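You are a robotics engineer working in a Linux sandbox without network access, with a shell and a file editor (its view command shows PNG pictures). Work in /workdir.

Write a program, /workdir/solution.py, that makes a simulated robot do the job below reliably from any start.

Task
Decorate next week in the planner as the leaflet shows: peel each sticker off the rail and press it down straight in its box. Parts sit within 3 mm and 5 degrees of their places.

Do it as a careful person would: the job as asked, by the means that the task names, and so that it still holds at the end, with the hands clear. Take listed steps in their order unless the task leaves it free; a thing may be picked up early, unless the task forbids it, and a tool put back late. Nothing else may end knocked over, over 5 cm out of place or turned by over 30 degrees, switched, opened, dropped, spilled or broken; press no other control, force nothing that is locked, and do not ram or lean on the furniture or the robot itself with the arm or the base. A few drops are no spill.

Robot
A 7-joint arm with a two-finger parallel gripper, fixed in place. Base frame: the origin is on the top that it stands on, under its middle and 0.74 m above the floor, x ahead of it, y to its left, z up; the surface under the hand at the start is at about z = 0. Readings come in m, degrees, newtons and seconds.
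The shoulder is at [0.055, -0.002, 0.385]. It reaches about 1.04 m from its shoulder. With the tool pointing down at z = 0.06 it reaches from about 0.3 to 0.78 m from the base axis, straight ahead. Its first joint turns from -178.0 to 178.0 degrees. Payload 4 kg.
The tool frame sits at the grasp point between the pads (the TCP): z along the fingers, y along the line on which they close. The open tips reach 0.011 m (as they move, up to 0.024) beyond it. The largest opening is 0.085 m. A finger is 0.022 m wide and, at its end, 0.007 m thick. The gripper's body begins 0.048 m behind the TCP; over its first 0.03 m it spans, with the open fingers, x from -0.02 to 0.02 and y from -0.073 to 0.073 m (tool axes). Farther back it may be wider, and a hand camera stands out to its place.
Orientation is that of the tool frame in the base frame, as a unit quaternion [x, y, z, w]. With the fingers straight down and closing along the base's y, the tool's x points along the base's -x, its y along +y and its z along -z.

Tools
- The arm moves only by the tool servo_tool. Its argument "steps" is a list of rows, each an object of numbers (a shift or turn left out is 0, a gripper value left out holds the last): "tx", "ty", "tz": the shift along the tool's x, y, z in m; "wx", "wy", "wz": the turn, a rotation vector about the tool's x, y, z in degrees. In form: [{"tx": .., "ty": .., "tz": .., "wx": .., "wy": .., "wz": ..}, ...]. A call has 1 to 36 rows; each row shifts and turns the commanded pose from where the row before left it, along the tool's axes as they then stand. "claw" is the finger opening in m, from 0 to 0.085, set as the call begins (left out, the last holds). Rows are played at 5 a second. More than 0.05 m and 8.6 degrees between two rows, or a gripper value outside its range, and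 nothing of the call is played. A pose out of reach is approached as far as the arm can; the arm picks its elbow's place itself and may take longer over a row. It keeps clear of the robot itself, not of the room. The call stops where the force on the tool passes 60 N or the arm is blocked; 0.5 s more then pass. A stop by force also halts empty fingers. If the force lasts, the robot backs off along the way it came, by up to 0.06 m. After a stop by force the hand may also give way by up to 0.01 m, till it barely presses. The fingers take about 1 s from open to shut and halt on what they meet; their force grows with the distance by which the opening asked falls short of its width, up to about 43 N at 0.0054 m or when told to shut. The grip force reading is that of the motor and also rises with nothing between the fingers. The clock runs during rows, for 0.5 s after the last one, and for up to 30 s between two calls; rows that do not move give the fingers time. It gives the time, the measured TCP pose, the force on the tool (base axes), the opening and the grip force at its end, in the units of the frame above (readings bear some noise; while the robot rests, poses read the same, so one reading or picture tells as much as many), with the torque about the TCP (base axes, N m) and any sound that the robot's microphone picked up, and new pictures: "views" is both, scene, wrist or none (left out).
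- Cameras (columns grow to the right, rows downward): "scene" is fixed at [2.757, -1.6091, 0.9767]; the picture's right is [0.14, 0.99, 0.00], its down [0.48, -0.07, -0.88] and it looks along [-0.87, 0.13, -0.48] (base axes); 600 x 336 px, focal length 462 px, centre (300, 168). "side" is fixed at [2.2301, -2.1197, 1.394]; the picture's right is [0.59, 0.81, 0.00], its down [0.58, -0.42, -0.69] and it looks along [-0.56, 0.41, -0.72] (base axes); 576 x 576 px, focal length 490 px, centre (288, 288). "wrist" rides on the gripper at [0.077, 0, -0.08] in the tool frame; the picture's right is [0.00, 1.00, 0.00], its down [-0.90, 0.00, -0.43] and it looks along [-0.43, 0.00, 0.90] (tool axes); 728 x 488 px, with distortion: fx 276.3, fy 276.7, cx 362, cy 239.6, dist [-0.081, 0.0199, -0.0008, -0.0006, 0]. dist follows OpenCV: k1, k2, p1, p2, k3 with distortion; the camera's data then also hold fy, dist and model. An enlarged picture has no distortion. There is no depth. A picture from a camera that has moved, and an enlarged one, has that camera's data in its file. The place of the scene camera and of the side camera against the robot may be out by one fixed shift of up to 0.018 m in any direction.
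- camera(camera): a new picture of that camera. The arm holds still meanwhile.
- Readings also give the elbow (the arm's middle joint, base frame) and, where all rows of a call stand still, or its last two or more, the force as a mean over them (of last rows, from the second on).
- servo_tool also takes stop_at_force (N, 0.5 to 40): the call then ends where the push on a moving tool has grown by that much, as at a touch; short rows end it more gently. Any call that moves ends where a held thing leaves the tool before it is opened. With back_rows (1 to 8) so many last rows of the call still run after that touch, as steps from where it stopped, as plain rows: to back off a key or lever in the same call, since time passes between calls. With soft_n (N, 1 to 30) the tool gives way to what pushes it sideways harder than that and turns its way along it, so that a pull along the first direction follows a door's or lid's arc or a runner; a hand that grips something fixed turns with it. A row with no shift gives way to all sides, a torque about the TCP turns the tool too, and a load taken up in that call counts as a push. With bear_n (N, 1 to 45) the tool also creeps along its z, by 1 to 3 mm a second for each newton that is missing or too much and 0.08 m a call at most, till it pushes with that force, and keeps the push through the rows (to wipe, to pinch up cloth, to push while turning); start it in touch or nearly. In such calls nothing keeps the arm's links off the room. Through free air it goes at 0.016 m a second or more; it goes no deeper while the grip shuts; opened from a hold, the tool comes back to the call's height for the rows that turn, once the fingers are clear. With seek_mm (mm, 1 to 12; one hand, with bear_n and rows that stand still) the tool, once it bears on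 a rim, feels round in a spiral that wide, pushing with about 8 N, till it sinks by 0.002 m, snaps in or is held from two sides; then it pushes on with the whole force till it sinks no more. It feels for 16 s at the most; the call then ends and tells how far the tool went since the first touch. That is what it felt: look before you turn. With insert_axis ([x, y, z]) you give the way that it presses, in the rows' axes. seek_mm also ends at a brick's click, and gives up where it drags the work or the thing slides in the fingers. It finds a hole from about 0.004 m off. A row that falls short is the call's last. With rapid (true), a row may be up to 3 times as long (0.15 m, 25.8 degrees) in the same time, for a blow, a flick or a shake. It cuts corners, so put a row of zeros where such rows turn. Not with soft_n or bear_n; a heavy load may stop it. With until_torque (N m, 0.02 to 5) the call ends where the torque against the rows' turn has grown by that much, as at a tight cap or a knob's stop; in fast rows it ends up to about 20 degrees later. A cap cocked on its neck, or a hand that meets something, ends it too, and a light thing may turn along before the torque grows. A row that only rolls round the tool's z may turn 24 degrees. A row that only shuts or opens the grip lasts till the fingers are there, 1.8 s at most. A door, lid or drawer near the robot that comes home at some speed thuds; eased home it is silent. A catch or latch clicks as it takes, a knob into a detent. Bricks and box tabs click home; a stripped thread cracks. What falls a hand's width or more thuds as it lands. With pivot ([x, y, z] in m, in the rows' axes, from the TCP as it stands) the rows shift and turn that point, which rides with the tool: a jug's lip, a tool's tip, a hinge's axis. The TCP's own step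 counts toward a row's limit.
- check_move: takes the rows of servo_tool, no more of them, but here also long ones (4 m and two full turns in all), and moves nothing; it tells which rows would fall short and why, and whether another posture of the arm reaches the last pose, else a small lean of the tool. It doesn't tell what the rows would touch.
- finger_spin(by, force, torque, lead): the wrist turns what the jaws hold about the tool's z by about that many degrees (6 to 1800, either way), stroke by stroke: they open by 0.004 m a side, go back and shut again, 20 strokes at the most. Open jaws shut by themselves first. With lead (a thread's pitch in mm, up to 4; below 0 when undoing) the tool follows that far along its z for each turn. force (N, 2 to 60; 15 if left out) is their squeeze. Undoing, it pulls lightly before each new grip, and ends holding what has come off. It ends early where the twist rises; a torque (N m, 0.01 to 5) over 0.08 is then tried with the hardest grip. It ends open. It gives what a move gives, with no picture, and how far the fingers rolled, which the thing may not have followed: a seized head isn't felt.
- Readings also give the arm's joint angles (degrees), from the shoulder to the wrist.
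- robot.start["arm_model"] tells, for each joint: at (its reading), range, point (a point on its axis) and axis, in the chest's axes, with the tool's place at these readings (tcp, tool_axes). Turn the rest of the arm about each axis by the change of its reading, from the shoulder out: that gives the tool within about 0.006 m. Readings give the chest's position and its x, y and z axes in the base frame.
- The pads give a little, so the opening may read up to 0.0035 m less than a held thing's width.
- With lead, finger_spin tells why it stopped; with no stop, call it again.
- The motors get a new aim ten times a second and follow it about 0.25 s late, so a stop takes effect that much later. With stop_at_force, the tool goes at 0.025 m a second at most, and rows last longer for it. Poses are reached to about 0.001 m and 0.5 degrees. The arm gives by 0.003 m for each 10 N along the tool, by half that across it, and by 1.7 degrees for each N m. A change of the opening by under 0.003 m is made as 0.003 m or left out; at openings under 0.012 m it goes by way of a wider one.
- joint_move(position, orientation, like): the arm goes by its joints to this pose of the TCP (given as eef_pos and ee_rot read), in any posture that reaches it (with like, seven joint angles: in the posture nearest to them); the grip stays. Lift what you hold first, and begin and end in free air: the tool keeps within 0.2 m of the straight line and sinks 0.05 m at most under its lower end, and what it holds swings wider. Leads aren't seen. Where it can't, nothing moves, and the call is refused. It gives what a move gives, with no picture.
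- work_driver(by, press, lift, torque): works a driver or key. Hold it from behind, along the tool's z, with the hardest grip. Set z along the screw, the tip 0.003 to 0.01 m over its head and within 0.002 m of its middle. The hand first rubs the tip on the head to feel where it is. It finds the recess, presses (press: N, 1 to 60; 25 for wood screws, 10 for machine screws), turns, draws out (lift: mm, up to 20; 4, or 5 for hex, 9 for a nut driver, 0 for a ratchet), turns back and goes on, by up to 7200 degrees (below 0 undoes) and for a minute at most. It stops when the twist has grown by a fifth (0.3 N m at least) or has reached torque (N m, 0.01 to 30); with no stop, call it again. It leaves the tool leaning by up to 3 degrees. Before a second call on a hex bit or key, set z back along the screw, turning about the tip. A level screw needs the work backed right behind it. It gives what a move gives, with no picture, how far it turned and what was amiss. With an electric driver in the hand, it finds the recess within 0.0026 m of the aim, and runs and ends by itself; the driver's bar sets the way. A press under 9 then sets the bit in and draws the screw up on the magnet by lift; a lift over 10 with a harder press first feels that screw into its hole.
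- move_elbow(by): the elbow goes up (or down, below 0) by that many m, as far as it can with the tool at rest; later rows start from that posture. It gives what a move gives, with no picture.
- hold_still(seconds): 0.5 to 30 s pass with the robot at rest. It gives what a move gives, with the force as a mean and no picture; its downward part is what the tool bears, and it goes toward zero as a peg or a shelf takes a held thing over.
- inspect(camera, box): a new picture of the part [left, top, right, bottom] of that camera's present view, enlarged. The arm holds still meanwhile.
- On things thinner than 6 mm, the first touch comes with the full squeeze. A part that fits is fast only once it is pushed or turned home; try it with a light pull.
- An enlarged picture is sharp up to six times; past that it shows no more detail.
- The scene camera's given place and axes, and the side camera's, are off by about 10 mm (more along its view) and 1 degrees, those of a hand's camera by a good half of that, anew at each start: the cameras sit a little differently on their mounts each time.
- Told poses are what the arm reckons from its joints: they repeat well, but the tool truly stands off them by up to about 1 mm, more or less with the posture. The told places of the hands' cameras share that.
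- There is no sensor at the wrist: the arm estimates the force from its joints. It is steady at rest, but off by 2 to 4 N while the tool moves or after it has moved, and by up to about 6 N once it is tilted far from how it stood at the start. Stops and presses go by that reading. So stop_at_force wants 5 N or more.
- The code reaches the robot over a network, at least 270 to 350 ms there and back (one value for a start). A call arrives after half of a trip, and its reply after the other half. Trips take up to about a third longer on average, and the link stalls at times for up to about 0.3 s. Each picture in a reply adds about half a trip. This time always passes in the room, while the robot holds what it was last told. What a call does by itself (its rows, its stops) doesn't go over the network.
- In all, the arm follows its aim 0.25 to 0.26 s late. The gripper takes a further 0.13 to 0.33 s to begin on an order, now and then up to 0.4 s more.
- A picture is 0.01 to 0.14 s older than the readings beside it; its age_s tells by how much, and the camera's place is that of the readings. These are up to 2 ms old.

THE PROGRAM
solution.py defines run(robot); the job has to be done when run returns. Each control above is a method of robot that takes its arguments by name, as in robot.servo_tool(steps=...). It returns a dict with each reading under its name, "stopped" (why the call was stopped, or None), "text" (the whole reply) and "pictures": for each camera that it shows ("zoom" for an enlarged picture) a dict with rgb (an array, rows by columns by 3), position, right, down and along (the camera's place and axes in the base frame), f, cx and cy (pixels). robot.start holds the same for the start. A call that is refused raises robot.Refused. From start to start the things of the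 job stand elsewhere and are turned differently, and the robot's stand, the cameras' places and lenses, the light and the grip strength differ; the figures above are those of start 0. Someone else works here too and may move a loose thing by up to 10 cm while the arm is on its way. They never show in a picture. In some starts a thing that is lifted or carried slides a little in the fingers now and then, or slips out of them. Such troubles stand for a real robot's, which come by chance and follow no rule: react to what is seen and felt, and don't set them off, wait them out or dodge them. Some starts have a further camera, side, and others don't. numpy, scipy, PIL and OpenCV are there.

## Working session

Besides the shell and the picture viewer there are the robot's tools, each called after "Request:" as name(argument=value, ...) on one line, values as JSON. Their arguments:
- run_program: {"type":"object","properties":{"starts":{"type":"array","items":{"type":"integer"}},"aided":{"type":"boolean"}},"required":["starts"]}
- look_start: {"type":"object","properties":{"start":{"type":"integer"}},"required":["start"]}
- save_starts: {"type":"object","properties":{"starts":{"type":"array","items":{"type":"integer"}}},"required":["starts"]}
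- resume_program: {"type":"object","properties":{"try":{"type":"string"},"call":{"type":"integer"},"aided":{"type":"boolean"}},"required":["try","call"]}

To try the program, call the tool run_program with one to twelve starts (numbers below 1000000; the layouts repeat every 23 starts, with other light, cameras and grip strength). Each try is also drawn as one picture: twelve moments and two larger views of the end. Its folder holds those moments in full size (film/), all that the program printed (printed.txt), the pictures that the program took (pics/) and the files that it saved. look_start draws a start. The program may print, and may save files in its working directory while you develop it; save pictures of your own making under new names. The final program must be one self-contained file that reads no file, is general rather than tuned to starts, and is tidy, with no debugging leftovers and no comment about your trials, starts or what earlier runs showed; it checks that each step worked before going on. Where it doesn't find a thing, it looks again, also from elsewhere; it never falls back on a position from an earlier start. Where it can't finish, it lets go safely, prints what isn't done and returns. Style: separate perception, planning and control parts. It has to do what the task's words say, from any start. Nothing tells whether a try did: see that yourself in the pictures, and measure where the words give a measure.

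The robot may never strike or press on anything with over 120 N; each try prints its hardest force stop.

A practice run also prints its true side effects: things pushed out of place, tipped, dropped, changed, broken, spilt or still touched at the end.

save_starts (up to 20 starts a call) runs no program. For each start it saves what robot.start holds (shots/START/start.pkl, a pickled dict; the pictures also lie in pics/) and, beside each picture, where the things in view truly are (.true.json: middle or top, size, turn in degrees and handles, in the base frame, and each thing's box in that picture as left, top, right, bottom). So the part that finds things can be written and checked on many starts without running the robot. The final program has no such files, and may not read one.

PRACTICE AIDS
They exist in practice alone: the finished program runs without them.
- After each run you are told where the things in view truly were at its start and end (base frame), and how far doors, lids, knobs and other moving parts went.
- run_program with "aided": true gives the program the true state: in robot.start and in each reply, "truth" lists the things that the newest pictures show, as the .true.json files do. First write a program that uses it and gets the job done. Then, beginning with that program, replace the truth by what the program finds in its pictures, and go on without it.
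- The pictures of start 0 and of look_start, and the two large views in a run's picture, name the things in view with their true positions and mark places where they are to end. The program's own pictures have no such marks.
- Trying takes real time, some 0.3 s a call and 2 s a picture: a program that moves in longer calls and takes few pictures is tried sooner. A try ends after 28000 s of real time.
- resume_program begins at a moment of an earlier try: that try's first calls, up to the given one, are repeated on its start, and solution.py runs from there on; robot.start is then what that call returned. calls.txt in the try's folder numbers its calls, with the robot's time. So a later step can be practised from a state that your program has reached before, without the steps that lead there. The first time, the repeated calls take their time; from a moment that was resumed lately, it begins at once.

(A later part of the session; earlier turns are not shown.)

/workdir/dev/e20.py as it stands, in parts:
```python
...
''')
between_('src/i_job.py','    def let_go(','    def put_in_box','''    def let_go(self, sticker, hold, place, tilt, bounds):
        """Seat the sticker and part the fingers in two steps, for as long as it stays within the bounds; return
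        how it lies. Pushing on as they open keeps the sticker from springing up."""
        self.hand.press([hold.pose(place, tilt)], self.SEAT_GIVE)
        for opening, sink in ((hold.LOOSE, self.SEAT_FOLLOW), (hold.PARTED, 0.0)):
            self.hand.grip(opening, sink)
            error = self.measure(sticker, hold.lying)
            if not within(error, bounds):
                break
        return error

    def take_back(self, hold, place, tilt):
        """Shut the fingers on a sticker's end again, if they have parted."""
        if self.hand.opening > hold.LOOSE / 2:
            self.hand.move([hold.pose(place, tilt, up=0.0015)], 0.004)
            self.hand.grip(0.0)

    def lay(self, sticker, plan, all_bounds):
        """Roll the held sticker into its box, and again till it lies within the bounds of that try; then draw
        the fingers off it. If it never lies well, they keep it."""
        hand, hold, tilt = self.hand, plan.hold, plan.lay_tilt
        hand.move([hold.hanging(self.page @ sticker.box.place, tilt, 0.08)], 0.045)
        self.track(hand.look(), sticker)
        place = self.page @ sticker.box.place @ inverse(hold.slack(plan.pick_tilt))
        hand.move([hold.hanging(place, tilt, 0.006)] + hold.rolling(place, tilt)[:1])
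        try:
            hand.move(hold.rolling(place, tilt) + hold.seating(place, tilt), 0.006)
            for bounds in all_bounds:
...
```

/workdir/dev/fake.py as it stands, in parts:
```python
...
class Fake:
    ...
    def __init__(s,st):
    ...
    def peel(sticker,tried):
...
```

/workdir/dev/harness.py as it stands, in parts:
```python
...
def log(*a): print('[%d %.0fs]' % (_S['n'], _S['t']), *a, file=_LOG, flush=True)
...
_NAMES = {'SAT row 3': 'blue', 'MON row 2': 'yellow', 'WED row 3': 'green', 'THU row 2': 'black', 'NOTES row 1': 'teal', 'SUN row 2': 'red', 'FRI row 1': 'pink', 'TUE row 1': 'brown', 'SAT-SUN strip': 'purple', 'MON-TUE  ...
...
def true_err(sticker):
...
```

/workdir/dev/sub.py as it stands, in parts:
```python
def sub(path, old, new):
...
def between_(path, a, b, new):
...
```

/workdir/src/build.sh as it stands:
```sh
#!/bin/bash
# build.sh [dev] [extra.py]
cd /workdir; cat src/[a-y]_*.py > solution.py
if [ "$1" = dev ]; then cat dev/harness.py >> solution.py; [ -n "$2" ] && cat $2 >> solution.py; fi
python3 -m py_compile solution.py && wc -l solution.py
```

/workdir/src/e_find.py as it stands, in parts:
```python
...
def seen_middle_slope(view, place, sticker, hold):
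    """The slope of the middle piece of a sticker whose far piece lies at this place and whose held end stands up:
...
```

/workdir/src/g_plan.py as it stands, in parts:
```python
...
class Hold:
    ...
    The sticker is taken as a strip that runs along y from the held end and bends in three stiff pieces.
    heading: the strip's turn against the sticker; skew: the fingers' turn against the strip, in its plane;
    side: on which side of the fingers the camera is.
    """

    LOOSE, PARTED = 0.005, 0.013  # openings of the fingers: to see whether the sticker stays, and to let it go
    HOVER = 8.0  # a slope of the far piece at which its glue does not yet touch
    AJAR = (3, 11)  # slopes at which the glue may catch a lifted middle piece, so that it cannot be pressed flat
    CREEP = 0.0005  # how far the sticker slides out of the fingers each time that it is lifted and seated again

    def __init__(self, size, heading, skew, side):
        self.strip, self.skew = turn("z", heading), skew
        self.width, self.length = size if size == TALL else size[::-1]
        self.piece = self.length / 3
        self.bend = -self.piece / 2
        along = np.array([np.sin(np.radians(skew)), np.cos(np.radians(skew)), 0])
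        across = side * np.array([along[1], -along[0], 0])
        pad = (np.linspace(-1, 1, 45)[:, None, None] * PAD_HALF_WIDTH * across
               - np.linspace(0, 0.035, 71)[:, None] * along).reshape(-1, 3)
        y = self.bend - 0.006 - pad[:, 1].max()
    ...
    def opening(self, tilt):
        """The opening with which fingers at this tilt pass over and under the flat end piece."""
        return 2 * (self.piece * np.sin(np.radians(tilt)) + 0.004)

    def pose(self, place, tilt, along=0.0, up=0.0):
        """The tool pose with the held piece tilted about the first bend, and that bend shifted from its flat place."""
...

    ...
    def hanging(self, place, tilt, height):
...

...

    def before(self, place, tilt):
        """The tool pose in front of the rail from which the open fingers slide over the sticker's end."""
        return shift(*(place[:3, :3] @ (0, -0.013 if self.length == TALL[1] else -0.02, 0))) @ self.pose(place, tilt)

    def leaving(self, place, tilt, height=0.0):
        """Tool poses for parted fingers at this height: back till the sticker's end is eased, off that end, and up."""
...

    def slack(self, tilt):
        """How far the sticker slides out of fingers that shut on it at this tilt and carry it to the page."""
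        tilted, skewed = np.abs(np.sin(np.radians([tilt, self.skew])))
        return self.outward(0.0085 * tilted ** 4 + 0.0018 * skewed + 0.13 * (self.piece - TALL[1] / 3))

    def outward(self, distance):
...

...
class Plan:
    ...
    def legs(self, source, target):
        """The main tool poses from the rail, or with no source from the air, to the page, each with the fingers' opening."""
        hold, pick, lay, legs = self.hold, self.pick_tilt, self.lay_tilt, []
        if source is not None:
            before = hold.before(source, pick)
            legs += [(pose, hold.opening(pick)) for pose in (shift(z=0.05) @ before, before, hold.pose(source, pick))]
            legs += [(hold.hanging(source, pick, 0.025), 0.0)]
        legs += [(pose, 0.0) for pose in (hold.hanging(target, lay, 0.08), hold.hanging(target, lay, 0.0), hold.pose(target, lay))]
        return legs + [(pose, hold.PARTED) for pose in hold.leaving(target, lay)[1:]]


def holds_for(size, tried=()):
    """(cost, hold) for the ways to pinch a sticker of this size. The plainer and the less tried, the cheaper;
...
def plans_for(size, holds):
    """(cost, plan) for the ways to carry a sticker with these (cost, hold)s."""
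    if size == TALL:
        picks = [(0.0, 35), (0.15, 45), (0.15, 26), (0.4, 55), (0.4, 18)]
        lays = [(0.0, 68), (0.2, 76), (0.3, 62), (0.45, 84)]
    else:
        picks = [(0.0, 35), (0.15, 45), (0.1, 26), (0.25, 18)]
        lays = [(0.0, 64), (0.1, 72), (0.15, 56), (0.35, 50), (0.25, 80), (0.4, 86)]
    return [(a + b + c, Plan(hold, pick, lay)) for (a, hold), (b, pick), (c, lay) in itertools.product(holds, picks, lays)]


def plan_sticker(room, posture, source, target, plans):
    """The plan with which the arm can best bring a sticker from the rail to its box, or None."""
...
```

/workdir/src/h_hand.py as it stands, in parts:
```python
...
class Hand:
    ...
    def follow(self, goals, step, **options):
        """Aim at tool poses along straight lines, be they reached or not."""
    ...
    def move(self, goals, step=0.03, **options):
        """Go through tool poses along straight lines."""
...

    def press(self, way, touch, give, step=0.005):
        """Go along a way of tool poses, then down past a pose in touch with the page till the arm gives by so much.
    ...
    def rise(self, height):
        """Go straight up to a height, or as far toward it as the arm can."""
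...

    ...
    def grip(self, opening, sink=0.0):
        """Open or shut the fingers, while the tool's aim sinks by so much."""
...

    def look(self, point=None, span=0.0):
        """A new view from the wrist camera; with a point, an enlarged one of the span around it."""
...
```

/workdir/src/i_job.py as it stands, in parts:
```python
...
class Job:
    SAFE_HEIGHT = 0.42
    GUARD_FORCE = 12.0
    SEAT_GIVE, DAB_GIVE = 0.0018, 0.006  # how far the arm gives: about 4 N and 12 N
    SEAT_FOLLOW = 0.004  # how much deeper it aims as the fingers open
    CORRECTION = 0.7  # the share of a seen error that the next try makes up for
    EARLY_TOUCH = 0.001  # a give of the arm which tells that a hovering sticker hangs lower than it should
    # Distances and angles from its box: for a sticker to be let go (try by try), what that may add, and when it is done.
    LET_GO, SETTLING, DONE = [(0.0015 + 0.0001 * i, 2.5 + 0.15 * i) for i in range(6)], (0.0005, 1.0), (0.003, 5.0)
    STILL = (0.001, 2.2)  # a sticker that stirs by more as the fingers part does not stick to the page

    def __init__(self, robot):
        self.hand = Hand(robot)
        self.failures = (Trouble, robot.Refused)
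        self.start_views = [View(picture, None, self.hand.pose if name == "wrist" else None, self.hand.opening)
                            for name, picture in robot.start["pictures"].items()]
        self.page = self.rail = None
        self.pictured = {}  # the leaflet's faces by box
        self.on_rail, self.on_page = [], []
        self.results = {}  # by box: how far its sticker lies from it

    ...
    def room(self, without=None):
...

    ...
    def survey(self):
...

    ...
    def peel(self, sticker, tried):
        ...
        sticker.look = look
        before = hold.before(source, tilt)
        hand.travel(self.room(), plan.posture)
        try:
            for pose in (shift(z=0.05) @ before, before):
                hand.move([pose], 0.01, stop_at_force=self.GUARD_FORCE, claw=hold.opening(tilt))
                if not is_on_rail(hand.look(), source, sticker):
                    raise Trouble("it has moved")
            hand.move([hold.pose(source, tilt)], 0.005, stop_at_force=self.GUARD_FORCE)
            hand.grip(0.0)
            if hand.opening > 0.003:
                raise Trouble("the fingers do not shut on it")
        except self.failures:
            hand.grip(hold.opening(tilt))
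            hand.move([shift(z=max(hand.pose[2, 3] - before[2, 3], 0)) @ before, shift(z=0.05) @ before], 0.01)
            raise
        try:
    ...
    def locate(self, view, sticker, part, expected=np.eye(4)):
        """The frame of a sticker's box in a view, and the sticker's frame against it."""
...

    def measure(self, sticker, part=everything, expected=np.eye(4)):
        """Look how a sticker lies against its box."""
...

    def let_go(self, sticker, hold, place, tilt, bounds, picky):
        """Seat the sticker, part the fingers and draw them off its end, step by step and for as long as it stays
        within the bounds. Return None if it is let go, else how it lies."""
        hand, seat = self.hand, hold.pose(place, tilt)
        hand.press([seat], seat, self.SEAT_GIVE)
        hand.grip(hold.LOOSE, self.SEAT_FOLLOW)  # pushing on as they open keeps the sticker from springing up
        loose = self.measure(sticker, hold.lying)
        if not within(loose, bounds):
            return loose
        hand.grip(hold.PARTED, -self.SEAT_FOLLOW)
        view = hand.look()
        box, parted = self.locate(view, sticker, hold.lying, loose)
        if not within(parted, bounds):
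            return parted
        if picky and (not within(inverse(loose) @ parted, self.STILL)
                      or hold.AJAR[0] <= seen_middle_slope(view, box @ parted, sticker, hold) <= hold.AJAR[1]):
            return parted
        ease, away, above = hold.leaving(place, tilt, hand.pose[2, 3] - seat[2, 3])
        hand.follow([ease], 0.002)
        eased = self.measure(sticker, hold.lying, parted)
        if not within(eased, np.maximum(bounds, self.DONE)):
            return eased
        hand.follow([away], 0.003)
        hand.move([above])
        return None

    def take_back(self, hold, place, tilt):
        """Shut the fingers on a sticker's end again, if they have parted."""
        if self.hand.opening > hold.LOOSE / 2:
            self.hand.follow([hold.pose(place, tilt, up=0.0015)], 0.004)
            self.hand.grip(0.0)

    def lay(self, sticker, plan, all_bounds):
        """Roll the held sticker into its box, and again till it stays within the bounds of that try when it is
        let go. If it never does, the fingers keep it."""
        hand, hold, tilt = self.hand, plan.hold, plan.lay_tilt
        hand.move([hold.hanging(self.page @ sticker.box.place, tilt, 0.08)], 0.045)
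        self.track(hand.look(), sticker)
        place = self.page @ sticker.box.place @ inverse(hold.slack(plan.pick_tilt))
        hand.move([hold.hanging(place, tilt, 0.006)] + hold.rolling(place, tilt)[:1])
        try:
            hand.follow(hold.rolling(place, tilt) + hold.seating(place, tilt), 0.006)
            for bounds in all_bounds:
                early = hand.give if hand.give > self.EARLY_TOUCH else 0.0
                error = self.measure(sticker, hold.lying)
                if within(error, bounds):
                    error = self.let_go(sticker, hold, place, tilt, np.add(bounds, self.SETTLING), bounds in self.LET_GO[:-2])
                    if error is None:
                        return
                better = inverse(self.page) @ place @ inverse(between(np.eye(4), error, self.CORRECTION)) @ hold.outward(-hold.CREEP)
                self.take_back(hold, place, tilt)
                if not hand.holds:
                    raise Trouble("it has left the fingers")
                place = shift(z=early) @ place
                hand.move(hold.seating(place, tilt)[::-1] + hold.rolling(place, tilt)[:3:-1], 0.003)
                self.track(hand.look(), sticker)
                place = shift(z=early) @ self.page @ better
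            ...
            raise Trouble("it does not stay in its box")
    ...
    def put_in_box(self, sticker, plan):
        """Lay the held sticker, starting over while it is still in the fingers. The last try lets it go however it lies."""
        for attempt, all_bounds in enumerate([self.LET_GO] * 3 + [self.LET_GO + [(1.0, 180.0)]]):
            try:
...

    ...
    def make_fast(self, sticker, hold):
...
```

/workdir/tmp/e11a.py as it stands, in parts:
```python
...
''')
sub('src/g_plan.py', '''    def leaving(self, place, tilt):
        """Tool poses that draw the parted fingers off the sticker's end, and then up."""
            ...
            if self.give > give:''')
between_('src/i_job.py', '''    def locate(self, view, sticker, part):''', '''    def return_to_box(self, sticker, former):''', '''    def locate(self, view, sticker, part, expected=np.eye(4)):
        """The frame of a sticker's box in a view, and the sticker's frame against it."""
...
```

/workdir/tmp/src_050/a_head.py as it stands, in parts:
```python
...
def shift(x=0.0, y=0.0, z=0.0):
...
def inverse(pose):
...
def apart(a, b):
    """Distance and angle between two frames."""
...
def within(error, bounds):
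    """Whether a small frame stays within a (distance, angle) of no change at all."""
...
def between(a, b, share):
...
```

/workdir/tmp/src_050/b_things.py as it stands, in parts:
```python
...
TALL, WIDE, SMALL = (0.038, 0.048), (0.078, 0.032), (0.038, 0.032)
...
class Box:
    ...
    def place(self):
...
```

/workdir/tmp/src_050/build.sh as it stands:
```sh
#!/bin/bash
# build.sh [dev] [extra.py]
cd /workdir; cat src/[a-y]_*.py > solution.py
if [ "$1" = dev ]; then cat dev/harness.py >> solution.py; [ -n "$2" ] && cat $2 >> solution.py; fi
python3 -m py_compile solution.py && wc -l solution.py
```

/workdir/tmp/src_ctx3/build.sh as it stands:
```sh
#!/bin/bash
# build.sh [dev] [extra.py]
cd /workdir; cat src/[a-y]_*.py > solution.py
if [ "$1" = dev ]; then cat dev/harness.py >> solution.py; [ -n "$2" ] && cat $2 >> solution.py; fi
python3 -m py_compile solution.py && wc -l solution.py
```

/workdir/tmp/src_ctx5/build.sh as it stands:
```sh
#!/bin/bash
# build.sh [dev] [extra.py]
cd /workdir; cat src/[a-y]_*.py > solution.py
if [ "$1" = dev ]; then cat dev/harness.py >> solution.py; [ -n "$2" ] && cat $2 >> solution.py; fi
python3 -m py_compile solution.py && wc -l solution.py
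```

```bash
cd /workdir; cat > dev/e11b_.py <<'E'
from sub import *
sub('src/g_plan.py', '''    CREEP = 0.0005  # how far the sticker slides out of the fingers each time that it is lifted and seated again
''', '''    CREEP = 0.0005  # how far the sticker slides out of the fingers each time that it is lifted and seated again
    SHORT = 0.0008  # how far short of its place it is seated: if it springs as it is let go, it springs forward
    SCOOP = 38.0  # the steepest finger up which its edge slides as the fingers shut; a steeper one would flick it away
''')
sub('src/g_plan.py', '''        return 2 * (self.piece * np.sin(np.radians(tilt)) + 0.004)
''', '''        return 2 * (self.piece * np.sin(np.radians(min(tilt, self.SCOOP))) + 0.004 * (tilt <= self.SCOOP))
''')
sub('src/g_plan.py', '''    def before(self, place, tilt):
        """The tool pose in front of the rail from which the open fingers slide over the sticker's end."""
        return shift(*(place[:3, :3] @ (0, -0.013 if self.length == TALL[1] else -0.02, 0))) @ self.pose(place, tilt)
''', '''    def around(self, place, tilt):
        """The tool pose with the open fingers around the flat end piece. Steep fingers come in low, to lift it as they rise."""
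        lower = self.piece * np.sin(np.radians(tilt - self.SCOOP)) + 0.002 if tilt > self.SCOOP else 0.0
        return self.pose(place, tilt, -lower / 6, -lower)

    def before(self, place, tilt):
        """The tool pose in front of the rail from which the open fingers slide around the sticker's end."""
        return shift(*(place[:3, :3] @ (0, -0.013 if self.length == TALL[1] else -0.02, 0))) @ self.around(place, tilt)
''')
sub('src/g_plan.py', '''np.radians([tilt, self.skew])))
        return self.outward(0.0085''', '''np.radians([min(tilt, self.SCOOP), self.skew])))
        return self.outward(0.0085''')
sub('src/g_plan.py', '''(shift(z=0.05) @ before, before, hold.pose(source, pick))]''', '''(shift(z=0.05) @ before, before, hold.around(source, pick))]''')
sub('src/g_plan.py', '''        picks = [(0.0, 35), (0.15, 45), (0.1, 26), (0.25, 18)]''', '''        picks = [(0.0, 35), (0.1, 26), (0.25, 18)]''')
sub('src/i_job.py', '''            hand.move([hold.pose(source, tilt)], 0.005, stop_at_force=self.GUARD_FORCE)''', '''            hand.move([hold.around(source, tilt), hold.pose(source, tilt)], 0.004, stop_at_force=self.GUARD_FORCE)''')
between_('src/i_job.py', '''    # Distances and angles from its box: for''', '''    def __init__(self, robot):''', '''    # How far a sticker may lie off, as distance and angle: to be seated (try by try), to stay as the fingers open,
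    # to stay as they part, and to be done.
    SEATED = [(0.0012 + 0.0001 * i, 2.5 + 0.15 * i) for i in range(6)]
    STAYING, PARTING, DONE, ANYHOW = (0.0023, 3.5), (0.0027, 4.2), (0.003, 5.0), (1.0, 180.0)
    LOOSE_TURN = 2.2  # a sticker that turns by more as the fingers part does not stick to the page

''')
between_('src/i_job.py', '''    def let_go(self''', '''    def take_back(self''', '''    def let_go(self, sticker, hold, place, tilt, bounds):
        """Seat the sticker, open the fingers and draw them off its end, step by step and for as long as it stays
        in its box. Return None if it is let go, else how it lies."""
        hand, seat = self.hand, hold.pose(place, tilt)
        hand.press([seat], seat, self.SEAT_GIVE)
        hand.grip(hold.LOOSE, self.SEAT_FOLLOW)  # pushing on as they open keeps the sticker from springing up
        loose = self.measure(sticker, hold.lying)
        if not within(loose, np.maximum(bounds, self.STAYING)):
            return loose
        hand.grip(hold.PARTED, -self.SEAT_FOLLOW)
        view = hand.look()
        box, parted = self.locate(view, sticker, hold.lying, loose)
        if not within(parted, np.maximum(bounds, self.PARTING)):
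            return parted
        if bounds in self.SEATED[:-2] and (apart(loose, parted)[1] > self.LOOSE_TURN
                                           or hold.AJAR[0] <= seen_middle_slope(view, box @ parted, sticker, hold) <= hold.AJAR[1]):
            return parted
        ease, away, above = hold.leaving(place, tilt, hand.pose[2, 3] - seat[2, 3])
        hand.follow([ease], 0.002)
        eased = self.measure(sticker, hold.lying, parted)
        if not within(eased, np.maximum(bounds, self.DONE)):
            return eased
        hand.follow([away], 0.003)
        hand.move([above])
        return None

''')
sub('src/i_job.py', '''                error = self.measure(sticker, hold.lying)
                if within(error, bounds):
                    error = self.let_go(sticker, hold, place, tilt, np.add(bounds, self.SETTLING), bounds in self.LET_GO[:-2])
                    if error is None:
                        return
                better = inverse(self.page) @ place @ inverse(between(np.eye(4), error, self.CORRECTION)) @ hold.outward(-hold.CREEP)
''', '''                error = self.measure(sticker, hold.lying, wanted)
                if within(inverse(wanted) @ error, bounds):
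                    error = self.let_go(sticker, hold, place, tilt, bounds)
                    if error is None:
                        return
                correction = inverse(between(np.eye(4), inverse(wanted) @ error, self.CORRECTION)) @ hold.outward(-hold.CREEP)
                better = inverse(self.page) @ place @ correction
''')
sub('src/i_job.py', '''        hand, hold, tilt = self.hand, plan.hold, plan.lay_tilt
        hand.move([hold.hanging(self.page @ sticker.box.place, tilt, 0.08)], 0.045)''', '''        hand, hold, tilt = self.hand, plan.hold, plan.lay_tilt
        wanted = hold.outward(-hold.SHORT)
        hand.move([hold.hanging(self.page @ sticker.box.place, tilt, 0.08)], 0.045)''')
sub('src/i_job.py', '''[self.LET_GO] * 3 + [self.LET_GO + [(1.0, 180.0)]]''', '''[self.SEATED] * 3 + [self.SEATED + [self.ANYHOW]]''')
E
cd dev; python3 e11b_.py; cd ..; sed -n '/^def within/,/^$/p;/^def apart/,/^$/p;/^def subdivide/,/^$/p;/^def between/,/^$/p' src/a_head.py; cat > tmp/exp52.py <<'E'
def _lg(job, *a): raise KeyboardInterrupt
def _m(job, sticker, part=everything, expected=np.eye(4), _m=Job.measure):
    _m(job, sticker, part, expected); log('true', true_err(sticker)); raise ZeroDivisionError('end')
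Job.measure = _m
_pl = Job.peel
def _peel(job, *a):
    try: return _pl(job, *a)
    except Trouble: raise ZeroDivisionError('end')
Job.peel = _peel
E
src/build.sh dev tmp/exp52.py; cd dev; (timeout 250 python3 fake.py 0 1 2 3 4 5 6 7 8 9 10 11 > ../tmp/f1.txt &  timeout 250 python3 fake.py 12 13 14 15 16 17 18 19 20 21 22 > ../tmp/f2.txt; wait); cat ../tmp/f1.txt ../tmp/f2.txt
```

```text
def apart(a, b):
    """Distance and angle between two frames."""
    angle = Rotation.from_matrix(a[:3, :3].T @ b[:3, :3]).magnitude()
    return float(np.linalg.norm(a[:3, 3] - b[:3, 3])), float(np.degrees(angle))

def within(error, bounds):
    """Whether a small frame stays within a (distance, angle) of no change at all."""
    return bool(np.all(np.less(apart(np.eye(4), error), bounds)))

def between(a, b, share):
    rotation = Rotation.from_matrix(a[:3, :3].T @ b[:3, :3]).as_rotvec() * share
    return frame(a[:3, :3] @ Rotation.from_rotvec(rotation).as_matrix(), a[:3, 3] + (b[:3, 3] - a[:3, 3]) * share)

def subdivide(start, goals, step, angle):
    """Poses along straight lines through the goals, at most a step and an angle apart."""
    poses = []
    for goal in goals:
        distance, rotation = apart(start, goal)
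        count = max(1, int(np.ceil(max(distance / step, rotation / angle))))
        poses += [between(start, goal, (i + 1) / count) for i in range(count)]
        start = goal
    return poses

1807 solution.py
0 10/10 t636 cpu5 st0.5 blu 45, yel 0, gre 15, bla 15, tea 15, red 38, pin 45, bro 55, pur R-8l56, ora R-8
1 10/10 t600 cpu4 st0.1 blu -60, yel -50, gre -30, bla -15, tea -30, red -8, pin 0, bro -15, pur L8, ora L14l50
2 10/10 t611 cpu5 st1.0 blu -18p55, yel -25, gre 0, bla 0, tea -8, red 0, pin 15, bro 18, pur L8l86, ora R-44l72
3 10/10 t597 cpu4 st0.5 blu -60, yel -50, gre -30, bla -15, tea -30, red -8, pin 0, bro -15, pur L8, ora L8
4 10/10 t612 cpu4 st0.9 blu 45, yel 0, gre 15, bla 18, tea 15, red 45, pin 50, bro 60p45, pur R-8l56, ora R-8
5 10/10 t609 cpu4 st0.7 blu 30, yel 0, gre 0, bla 8, tea 8, red 25, pin 38, bro 50, pur R-14, ora R-8
6 10/10 t585 cpu4 st0.2 blu 25, yel 0, gre 0, bla 0, tea 8, red 18, pin 30, bro 38, pur R-14, ora R-8
7 10/10 t596 cpu4 st0.1 blu -60, yel -50, gre -30, bla -15, tea -30, red -8, pin 0, bro -15, pur L8, ora L14l50
8 10/10 t597 cpu4 st0.1 blu -60, yel -50, gre -30, bla -15, tea -30, red -8, pin 0, bro -15, pur L8, ora L14l50
9 10/10 t596 cpu4 st0.5 blu -60, yel -50, gre -30, bla -15, tea -30, red -8, pin 0, bro -15, pur L8, ora L8
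10 10/10 t612 cpu4 st0.7 blu 30, yel 0, gre 0, bla 8, tea 8, red 25, pin 38, bro 50, pur R-14, ora R-8
11 10/10 t608 cpu4 st0.2 blu 38, yel 0, gre 8, bla 8, tea 15, red 30, pin 38, bro 50, pur R-14l56, ora R-8
12 10/10 t629 cpu4 st0.7 blu 38, yel 0, gre 8, bla 15, tea 15, red 38, pin 50, bro 60, pur R-14l56, ora R-8
13 10/10 t629 cpu5 st0.7 blu 38, yel 0, gre 15, bla 15, tea 15, red 38, pin 50, bro 60, pur R-14l56, ora R-8
14 10/10 t601 cpu4 st0.7 blu -55, yel -45, gre -25, bla -8, tea -25, red 0, pin 0, bro -8, pur L8, ora L14
15 10/10 t597 cpu4 st0.5 blu -60, yel -50, gre -30, bla -15, tea -30, red -8, pin 0, bro -15, pur L8, ora L8
16 10/10 t607 cpu5 st0.7 blu -21p26, yel -25, gre 0, bla 0, tea -15, red 0, pin 8, bro 15, pur L8l86, ora R-44
17 10/10 t609 cpu4 st0.9 blu 45, yel 0, gre 15, bla 18, tea 15, red 45, pin 50, bro 60p45, pur R-8l56, ora R-8
18 10/10 t611 cpu5 st1.0 blu -21p55, yel -25, gre 0, bla 0, tea -8, red 0, pin 15, bro 15, pur L8l86, ora R-44l72
19 10/10 t630 cpu4 st0.6 blu 55, yel 0, gre 21, bla 25, tea 21, red 50, pin 55, bro 60p45, pur R-8l50, ora R-8
20 10/10 t608 cpu4 st0.7 blu 30, yel 0, gre 0, bla 8, tea 8, red 25, pin 38, bro 50, pur R-14, ora R-8
21 10/10 t609 cpu4 st0.7 blu 30, yel 0, gre 0, bla 8, tea 8, red 25, pin 38, bro 50, pur R-14, ora R-8
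22 10/10 t600 cpu4 st0.4 blu -55, yel -45, gre -25, bla -15, tea -25, red 0, pin 0, bro -8, pur L8, ora L14p26l56
```

```bash
cd /workdir; cat > tmp/exp52.py <<'E'
def decorate(job):
    job.survey()
    for sticker in [s for n in ('blue', 'brown') for s in job.on_rail if s.box and _NAMES[s.box.name] == n]:
        plan = plan_sticker(job.room(without=sticker), job.hand.posture, job.rail @ sticker.place, job.page @ sticker.box.place, plans_for(TALL, holds_for(TALL)))
        if plan and plan.pick_tilt > 38: break
    plan = job.peel(sticker, [])
    job.put_in_box(sticker, plan)
    job.on_page.append(sticker)
    job.make_fast(sticker, plan.hold)
Job.decorate = decorate
Job.report = lambda j: None
E
src/build.sh dev tmp/exp52.py
```

```text
1809 solution.py
```

Request:
run_program(starts=[1152,1191,25,41,48,64,71,87,4,42], aided=true)

```text
start 1152: the program ran to its end; ended at 156 s after 72 calls; force stops 0; side effects: none; picture: runs/052_start1152/film.png
truly, at the start (base frame, m): blue dotted sticker middle [-0.006, 0.294, 0.079], turned 45.0 degrees; yellow sunflower sticker middle [0.038, 0.337, 0.079], turned 45.0 degrees; purple garland sticker middle [0.096, 0.394, 0.079], turned 45.0 degrees; green gingham sticker middle [0.152, 0.452, 0.079], turned 45.0 degrees; black night-flower sticker middle [0.196, 0.495, 0.079], turned 45.0 degrees; teal checklist sticker middle [0.239, 0.538, 0.079], turned 45.0 degrees; red pinstripe sticker middle [0.282, 0.582, 0.079], turned 45.0 degrees; orange striped sticker middle [0.34, 0.638, 0.079], turned 45.0 degrees; pink paw-print sticker middle [0.397, 0.696, 0.079], turned 45.0 degrees; brown leopard sticker middle [0.44, 0.74, 0.079], turned 45.0 degrees; open weekly planner middle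 [0.334, 0.402, 0.024], turned 45.0 degrees; sticker board middle [0.304, 0.431, 0.04], turned 45.0 degrees; layout leaflet middle [0.068, 0.656, 0.133], turned 44.0 degrees
truly, at the end (base frame, m): blue dotted sticker middle [0.453, 0.458, 0.02], turned 45.0 degrees; yellow sunflower sticker middle [0.038, 0.337, 0.079], turned 45.0 degrees; purple garland sticker middle [0.096, 0.394, 0.079], turned 45.0 degrees; green gingham sticker middle [0.152, 0.452, 0.079], turned 45.0 degrees; black night-flower sticker middle [0.196, 0.495, 0.079], turned 45.0 degrees; teal checklist sticker middle [0.239, 0.538, 0.079], turned 45.0 degrees; red pinstripe sticker middle [0.282, 0.582, 0.079], turned 45.0 degrees; orange striped sticker middle [0.34, 0.638, 0.079], turned 45.0 degrees; pink paw-print sticker middle [0.397, 0.697, 0.079], turned 45.0 degrees; brown leopard sticker middle [0.44, 0.74, 0.079], turned 45.0 degrees; open weekly planner middle [0.334, 0.402, 0.024], turned 45.0 degrees; sticker board middle [0.304, 0.431, 0.04], turned 45.0 degrees; layout leaflet middle [0.068, 0.656, 0.133], turned 44.0 degrees

start 1191: the program ran to its end; ended at 164 s after 75 calls; force stops 0; side effects: none; picture: runs/052_start1191/film.png
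truly, at the start (base frame, m): yellow sunflower sticker middle [0.038, 0.337, 0.079], turned 45.0 degrees; purple garland sticker middle [0.096, 0.394, 0.079], turned 45.0 degrees; green gingham sticker middle [0.152, 0.452, 0.079], turned 45.0 degrees; black night-flower sticker middle [0.196, 0.495, 0.079], turned 45.0 degrees; teal checklist sticker middle [0.239, 0.538, 0.079], turned 45.0 degrees; red pinstripe sticker middle [0.282, 0.581, 0.079], turned 45.0 degrees; orange striped sticker middle [0.34, 0.638, 0.079], turned 45.0 degrees; pink paw-print sticker middle [0.397, 0.696, 0.079], turned 45.0 degrees; brown leopard sticker middle [0.44, 0.74, 0.079], turned 45.0 degrees; open weekly planner middle [0.334, 0.402, 0.024], turned 45.0 degrees; sticker board middle [0.304, 0.431, 0.04], turned 45.0 degrees
truly, at the end (base frame, m): blue dotted sticker middle [0.454, 0.458, 0.02], turned 45.0 degrees; yellow sunflower sticker middle [0.038, 0.337, 0.079], turned 45.0 degrees; purple garland sticker middle [0.096, 0.394, 0.079], turned 45.0 degrees; green gingham sticker middle [0.153, 0.452, 0.079], turned 45.0 degrees; black night-flower sticker middle [0.196, 0.495, 0.079], turned 45.0 degrees; teal checklist sticker middle [0.239, 0.538, 0.079], turned 45.0 degrees; red pinstripe sticker middle [0.282, 0.582, 0.079], turned 45.0 degrees; orange striped sticker middle [0.34, 0.638, 0.079], turned 45.0 degrees; pink paw-print sticker middle [0.397, 0.696, 0.079], turned 45.0 degrees; brown leopard sticker middle [0.44, 0.74, 0.079], turned 45.0 degrees; open weekly planner middle [0.334, 0.402, 0.024], turned 45.0 degrees; sticker board middle [0.304, 0.431, 0.04], turned 45.0 degrees; layout leaflet middle [0.105, 0.652, 0.133], turned 48.0 degrees

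start 25: the program ran to its end; ended at 158 s after 73 calls; force stops 0; side effects: none; picture: runs/052_start25/film.png
truly, at the start (base frame, m): blue dotted sticker middle [-0.006, 0.294, 0.079], turned 45.0 degrees; yellow sunflower sticker middle [0.038, 0.337, 0.079], turned 45.0 degrees; purple garland sticker middle [0.096, 0.394, 0.079], turned 45.0 degrees; green gingham sticker middle [0.152, 0.452, 0.079], turned 45.0 degrees; black night-flower sticker middle [0.196, 0.495, 0.079], turned 45.0 degrees; teal checklist sticker middle [0.239, 0.538, 0.079], turned 45.0 degrees; red pinstripe sticker middle [0.282, 0.582, 0.079], turned 45.0 degrees; orange striped sticker middle [0.34, 0.638, 0.079], turned 45.0 degrees; pink paw-print sticker middle [0.397, 0.696, 0.079], turned 45.0 degrees; brown leopard sticker middle [0.44, 0.74, 0.079], turned 45.0 degrees; layout leaflet middle [0.068, 0.656, 0.133], turned 44.0 degrees
truly, at the end (base frame, m): blue dotted sticker middle [0.453, 0.459, 0.02], turned 45.0 degrees; yellow sunflower sticker middle [0.038, 0.337, 0.079], turned 45.0 degrees; purple garland sticker middle [0.096, 0.394, 0.079], turned 45.0 degrees; green gingham sticker middle [0.152, 0.452, 0.079], turned 45.0 degrees; black night-flower sticker middle [0.196, 0.495, 0.079], turned 45.0 degrees; teal checklist sticker middle [0.239, 0.538, 0.079], turned 45.0 degrees; red pinstripe sticker middle [0.282, 0.582, 0.079], turned 45.0 degrees; orange striped sticker middle [0.34, 0.638, 0.079], turned 45.0 degrees; pink paw-print sticker middle [0.397, 0.697, 0.079], turned 45.0 degrees; brown leopard sticker middle [0.44, 0.74, 0.079], turned 45.0 degrees; open weekly planner middle [0.334, 0.402, 0.024], turned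 45.0 degrees; sticker board middle [0.304, 0.431, 0.04], turned 45.0 degrees; layout leaflet middle [0.068, 0.656, 0.133], turned 44.0 degrees

start 41: the program ran to its end; ended at 170 s after 78 calls; force stops 0; side effects: none; picture: runs/052_start41/film.png
truly, at the start (base frame, m): blue dotted sticker middle [-0.006, 0.294, 0.079], turned 45.0 degrees; yellow sunflower sticker middle [0.038, 0.337, 0.079], turned 45.0 degrees; purple garland sticker middle [0.096, 0.394, 0.079], turned 45.0 degrees; green gingham sticker middle [0.152, 0.452, 0.079], turned 45.0 degrees; black night-flower sticker middle [0.196, 0.495, 0.079], turned 45.0 degrees; teal checklist sticker middle [0.239, 0.538, 0.079], turned 45.0 degrees; red pinstripe sticker middle [0.282, 0.582, 0.079], turned 45.0 degrees; orange striped sticker middle [0.34, 0.638, 0.079], turned 45.0 degrees; pink paw-print sticker middle [0.397, 0.696, 0.079], turned 45.0 degrees; brown leopard sticker middle [0.44, 0.74, 0.079], turned 45.0 degrees; layout leaflet middle [0.105, 0.652, 0.133], turned 48.0 degrees; sticker board middle [0.304, 0.431, 0.04], turned 45.0 degrees; open weekly planner middle [0.334, 0.402, 0.024], turned 45.0 degrees
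truly, at the end (base frame, m): blue dotted sticker middle [0.453, 0.458, 0.02], turned 45.0 degrees; yellow sunflower sticker middle [0.038, 0.337, 0.079], turned 45.0 degrees; purple garland sticker middle [0.096, 0.394, 0.079], turned 45.0 degrees; green gingham sticker middle [0.152, 0.452, 0.079], turned 45.0 degrees; black night-flower sticker middle [0.196, 0.495, 0.079], turned 45.0 degrees; teal checklist sticker middle [0.239, 0.538, 0.079], turned 45.0 degrees; red pinstripe sticker middle [0.282, 0.582, 0.079], turned 45.0 degrees; orange striped sticker middle [0.34, 0.638, 0.079], turned 45.0 degrees; pink paw-print sticker middle [0.397, 0.697, 0.079], turned 45.0 degrees; brown leopard sticker middle [0.44, 0.74, 0.079], turned 45.0 degrees; open weekly planner middle [0.334, 0.402, 0.024], turned 45.0 degrees; sticker board middle [0.304, 0.431, 0.04], turned 45.0 degrees; layout leaflet middle [0.105, 0.652, 0.133], turned 48.0 degrees

start 48: the program ran to its end; ended at 172 s after 80 calls; force stops 0; side effects: none; picture: runs/052_start48/film.png
truly, at the start (base frame, m): blue dotted sticker middle [-0.006, 0.294, 0.079], turned 45.0 degrees; yellow sunflower sticker middle [0.038, 0.337, 0.079], turned 45.0 degrees; purple garland sticker middle [0.096, 0.394, 0.079], turned 45.0 degrees; green gingham sticker middle [0.152, 0.452, 0.079], turned 45.0 degrees; black night-flower sticker middle [0.196, 0.495, 0.079], turned 45.0 degrees; teal checklist sticker middle [0.239, 0.538, 0.079], turned 45.0 degrees; red pinstripe sticker middle [0.282, 0.582, 0.079], turned 45.0 degrees; orange striped sticker middle [0.34, 0.638, 0.079], turned 45.0 degrees; pink paw-print sticker middle [0.397, 0.696, 0.079], turned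 45.0 degrees; brown leopard sticker middle [0.44, 0.74, 0.079], turned 45.0 degrees; layout leaflet middle [0.068, 0.656, 0.133], turned 44.0 degrees; sticker board middle [0.304, 0.431, 0.04], turned 45.0 degrees; open weekly planner middle [0.334, 0.402, 0.024], turned 45.0 degrees
truly, at the end (base frame, m): blue dotted sticker middle [0.454, 0.458, 0.02], turned 46.0 degrees; yellow sunflower sticker middle [0.038, 0.337, 0.079], turned 45.0 degrees; purple garland sticker middle [0.096, 0.394, 0.079], turned 45.0 degrees; green gingham sticker middle [0.152, 0.452, 0.079], turned 45.0 degrees; black night-flower sticker middle [0.196, 0.495, 0.079], turned 45.0 degrees; teal checklist sticker middle [0.239, 0.538, 0.079], turned 45.0 degrees; red pinstripe sticker middle [0.282, 0.582, 0.079], turned 45.0 degrees; orange striped sticker middle [0.34, 0.638, 0.079], turned 45.0 degrees; pink paw-print sticker middle [0.397, 0.697, 0.079], turned 45.0 degrees; brown leopard sticker middle [0.44, 0.74, 0.079], turned 45.0 degrees; open weekly planner middle [0.334, 0.402, 0.024], turned 45.0 degrees; sticker board middle [0.304, 0.431, 0.04], turned 45.0 degrees; layout leaflet middle [0.068, 0.656, 0.133], turned 44.0 degrees

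start 64: the program ran to its end; ended at 160 s after 71 calls; force stops 0; side effects: none; picture: runs/052_start64/film.png
truly, at the start (base frame, m): yellow sunflower sticker middle [0.038, 0.337, 0.079], turned 45.0 degrees; purple garland sticker middle [0.096, 0.394, 0.079], turned 45.0 degrees; green gingham sticker middle [0.152, 0.452, 0.079], turned 45.0 degrees; black night-flower sticker middle [0.196, 0.495, 0.079], turned 45.0 degrees; teal checklist sticker middle [0.239, 0.538, 0.079], turned 45.0 degrees; red pinstripe sticker middle [0.282, 0.581, 0.079], turned 45.0 degrees; orange striped sticker middle [0.34, 0.638, 0.079], turned 45.0 degrees; pink paw-print sticker middle [0.397, 0.696, 0.079], turned 45.0 degrees; brown leopard sticker middle [0.44, 0.74, 0.079], turned 45.0 degrees; open weekly planner middle [0.334, 0.402, 0.024], turned 45.0 degrees; sticker board middle [0.304, 0.431, 0.04], turned 45.0 degrees; layout leaflet middle [0.105, 0.652, 0.133], turned 48.0 degrees
truly, at the end (base frame, m): blue dotted sticker middle [0.453, 0.459, 0.02], turned 45.0 degrees; yellow sunflower sticker middle [0.038, 0.337, 0.079], turned 45.0 degrees; purple garland sticker middle [0.096, 0.394, 0.079], turned 45.0 degrees; green gingham sticker middle [0.153, 0.452, 0.079], turned 45.0 degrees; black night-flower sticker middle [0.196, 0.495, 0.079], turned 45.0 degrees; teal checklist sticker middle [0.239, 0.538, 0.079], turned 45.0 degrees; red pinstripe sticker middle [0.282, 0.582, 0.079], turned 45.0 degrees; orange striped sticker middle [0.34, 0.638, 0.079], turned 45.0 degrees; pink paw-print sticker middle [0.397, 0.696, 0.079], turned 45.0 degrees; brown leopard sticker middle [0.44, 0.74, 0.079], turned 45.0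 degrees; open weekly planner middle [0.334, 0.402, 0.024], turned 45.0 degrees; sticker board middle [0.304, 0.431, 0.04], turned 45.0 degrees; layout leaflet middle [0.105, 0.652, 0.133], turned 48.0 degrees

start 71: the program ran to its end; ended at 170 s after 76 calls; force stops 0; side effects: none; picture: runs/052_start71/film.png
truly, at the start (base frame, m): purple garland sticker middle [0.096, 0.394, 0.079], turned 45.0 degrees; green gingham sticker middle [0.152, 0.452, 0.079], turned 45.0 degrees; black night-flower sticker middle [0.196, 0.495, 0.079], turned 45.0 degrees; teal checklist sticker middle [0.239, 0.538, 0.079], turned 45.0 degrees; red pinstripe sticker middle [0.282, 0.582, 0.079], turned 45.0 degrees; orange striped sticker middle [0.34, 0.638, 0.079], turned 45.0 degrees; pink paw-print sticker middle [0.397, 0.696, 0.079], turned 45.0 degrees; brown leopard sticker middle [0.44, 0.74, 0.079], turned 45.0 degrees; open weekly planner middle [0.334, 0.402, 0.024], turned 45.0 degrees; sticker board middle [0.304, 0.431, 0.04], turned 45.0 degrees
truly, at the end (base frame, m): blue dotted sticker middle [0.453, 0.458, 0.02], turned 44.0 degrees; yellow sunflower sticker middle [0.038, 0.337, 0.079], turned 45.0 degrees; purple garland sticker middle [0.096, 0.394, 0.079], turned 45.0 degrees; green gingham sticker middle [0.152, 0.452, 0.079], turned 45.0 degrees; black night-flower sticker middle [0.196, 0.495, 0.079], turned 45.0 degrees; teal checklist sticker middle [0.239, 0.538, 0.079], turned 45.0 degrees; red pinstripe sticker middle [0.282, 0.582, 0.079], turned 45.0 degrees; orange striped sticker middle [0.34, 0.638, 0.079], turned 45.0 degrees; pink paw-print sticker middle [0.397, 0.697, 0.079], turned 45.0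 degrees; brown leopard sticker middle [0.44, 0.74, 0.079], turned 45.0 degrees; open weekly planner middle [0.334, 0.402, 0.024], turned 45.0 degrees; sticker board middle [0.304, 0.431, 0.04], turned 45.0 degrees; layout leaflet middle [0.068, 0.656, 0.133], turned 44.0 degrees

start 87: the program ran to its end; ended at 176 s after 79 calls; force stops 0; side effects: none; picture: runs/052_start87/film.png
truly, at the start (base frame, m): blue dotted sticker middle [-0.006, 0.294, 0.079], turned 45.0 degrees; yellow sunflower sticker middle [0.038, 0.337, 0.079], turned 45.0 degrees; purple garland sticker middle [0.096, 0.394, 0.079], turned 45.0 degrees; green gingham sticker middle [0.152, 0.452, 0.079], turned 45.0 degrees; black night-flower sticker middle [0.196, 0.495, 0.079], turned 45.0 degrees; teal checklist sticker middle [0.239, 0.538, 0.079], turned 45.0 degrees; red pinstripe sticker middle [0.282, 0.581, 0.079], turned 45.0 degrees; orange striped sticker middle [0.34, 0.638, 0.079], turned 45.0 degrees; pink paw-print sticker middle [0.397, 0.696, 0.079], turned 45.0 degrees; brown leopard sticker middle [0.44, 0.74, 0.079], turned 45.0 degrees; open weekly planner middle [0.334, 0.402, 0.024], turned 45.0 degrees; sticker board middle [0.304, 0.431, 0.04], turned 45.0 degrees; layout leaflet middle [0.105, 0.652, 0.133], turned 48.0 degrees
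truly, at the end (base frame, m): blue dotted sticker middle [0.452, 0.458, 0.02], turned 46.0 degrees; yellow sunflower sticker middle [0.038, 0.337, 0.079], turned 45.0 degrees; purple garland sticker middle [0.096, 0.394, 0.079], turned 45.0 degrees; green gingham sticker middle [0.153, 0.452, 0.079], turned 45.0 degrees; black night-flower sticker middle [0.196, 0.495, 0.079], turned 45.0 degrees; teal checklist sticker middle [0.239, 0.538, 0.079], turned 45.0 degrees; red pinstripe sticker middle [0.282, 0.582, 0.079], turned 45.0 degrees; orange striped sticker middle [0.34, 0.638, 0.079], turned 45.0 degrees; pink paw-print sticker middle [0.397, 0.696, 0.079], turned 45.0 degrees; brown leopard sticker middle [0.44, 0.74, 0.079], turned 45.0 degrees; open weekly planner middle [0.334, 0.402, 0.024], turned 45.0 degrees; sticker board middle [0.304, 0.431, 0.04], turned 45.0 degrees; layout leaflet middle [0.105, 0.652, 0.133], turned 48.0 degrees

start 4: the program ran to its end; ended at 481 s after 231 calls; force stops 0; side effects: none; picture: runs/052_start4/film.png
truly, at the start (base frame, m): blue dotted sticker middle [0.348, 0.011, 0.079], turned 45.0 degrees; yellow sunflower sticker middle [0.391, 0.054, 0.079], turned 45.0 degrees; purple garland sticker middle [0.449, 0.111, 0.079], turned 45.0 degrees; green gingham sticker middle [0.506, 0.169, 0.079], turned 45.0 degrees; black night-flower sticker middle [0.549, 0.212, 0.079], turned 45.0 degrees; teal checklist sticker middle [0.592, 0.256, 0.079], turned 45.0 degrees; red pinstripe sticker middle [0.635, 0.299, 0.079], turned 45.0 degrees; orange striped sticker middle [0.694, 0.355, 0.079], turned 45.0 degrees; pink paw-print sticker middle [0.75, 0.414, 0.079], turned 45.0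 degrees; brown leopard sticker middle [0.793, 0.457, 0.079], turned 45.0 degrees; layout leaflet middle [0.392, 0.42, 0.133], turned 31.0 degrees
truly, at the end (base frame, m): blue dotted sticker middle [0.348, 0.011, 0.079], turned 45.0 degrees; yellow sunflower sticker middle [0.391, 0.054, 0.079], turned 45.0 degrees; purple garland sticker middle [0.45, 0.111, 0.079], turned 45.0 degrees; green gingham sticker middle [0.506, 0.169, 0.079], turned 45.0 degrees; black night-flower sticker middle [0.549, 0.213, 0.079], turned 45.0 degrees; teal checklist sticker middle [0.592, 0.256, 0.079], turned 45.0 degrees; red pinstripe sticker middle [0.635, 0.299, 0.079], turned 45.0 degrees; orange striped sticker middle [0.694, 0.355, 0.079], turned 45.0 degrees; pink paw-print sticker middle [0.75, 0.414, 0.079], turned 45.0 degrees; brown leopard sticker middle [0.583, 0.096, 0.02], turned 47.0 degrees; sticker board middle [0.658, 0.149, 0.04], turned 45.0 degrees; open weekly planner middle [0.688, 0.114, 0.024], turned 46.0 degrees; layout leaflet middle [0.392, 0.42, 0.133], turned 31.0 degrees
TUE row 1: it does not stay in its box
TUE row 1: it does not stay in its box
TUE row 1: it does not stay in its box

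start 42: the program ran to its end; ended at 159 s after 72 calls; force stops 0; side effects: none; picture: runs/052_start42/film.png
truly, at the start (base frame, m): blue dotted sticker middle [0.288, 0.204, 0.079], turned 90.0 degrees; yellow sunflower sticker middle [0.288, 0.265, 0.079], turned 90.0 degrees; purple garland sticker middle [0.289, 0.346, 0.079], turned 90.0 degrees; green gingham sticker middle [0.288, 0.427, 0.079], turned 90.0 degrees; black night-flower sticker middle [0.288, 0.488, 0.079], turned 90.0 degrees; teal checklist sticker middle [0.288, 0.549, 0.079], turned 90.0 degrees; red pinstripe sticker middle [0.288, 0.61, 0.079], turned 90.0 degrees; orange striped sticker middle [0.289, 0.692, 0.079], turned 90.0 degrees; pink paw-print sticker middle [0.288, 0.773, 0.079], turned 90.0 degrees; brown leopard sticker middle [0.288, 0.834, 0.079], turned 90.0 degrees; open weekly planner middle [0.452, 0.52, 0.024], turned 90.0 degrees; sticker board middle [0.41, 0.52, 0.04], turned 90.0 degrees
truly, at the end (base frame, m): blue dotted sticker middle [0.288, 0.204, 0.079], turned 90.0 degrees; yellow sunflower sticker middle [0.288, 0.265, 0.079], turned 90.0 degrees; purple garland sticker middle [0.289, 0.346, 0.079], turned 90.0 degrees; green gingham sticker middle [0.288, 0.428, 0.079], turned 90.0 degrees; black night-flower sticker middle [0.288, 0.489, 0.079], turned 90.0 degrees; teal checklist sticker middle [0.288, 0.55, 0.079], turned 90.0 degrees; red pinstripe sticker middle [0.288, 0.611, 0.079], turned 90.0 degrees; orange striped sticker middle [0.289, 0.692, 0.079], turned 90.0 degrees; pink paw-print sticker middle [0.288, 0.773, 0.079], turned 90.0 degrees; brown leopard sticker middle [0.389, 0.437, 0.02], turned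 90.0 degrees; sticker board middle [0.41, 0.52, 0.04], turned 90.0 degrees; open weekly planner middle [0.452, 0.52, 0.024], turned 90.0 degrees; layout leaflet middle [0.032, 0.474, 0.133], turned 90.0 degrees
```

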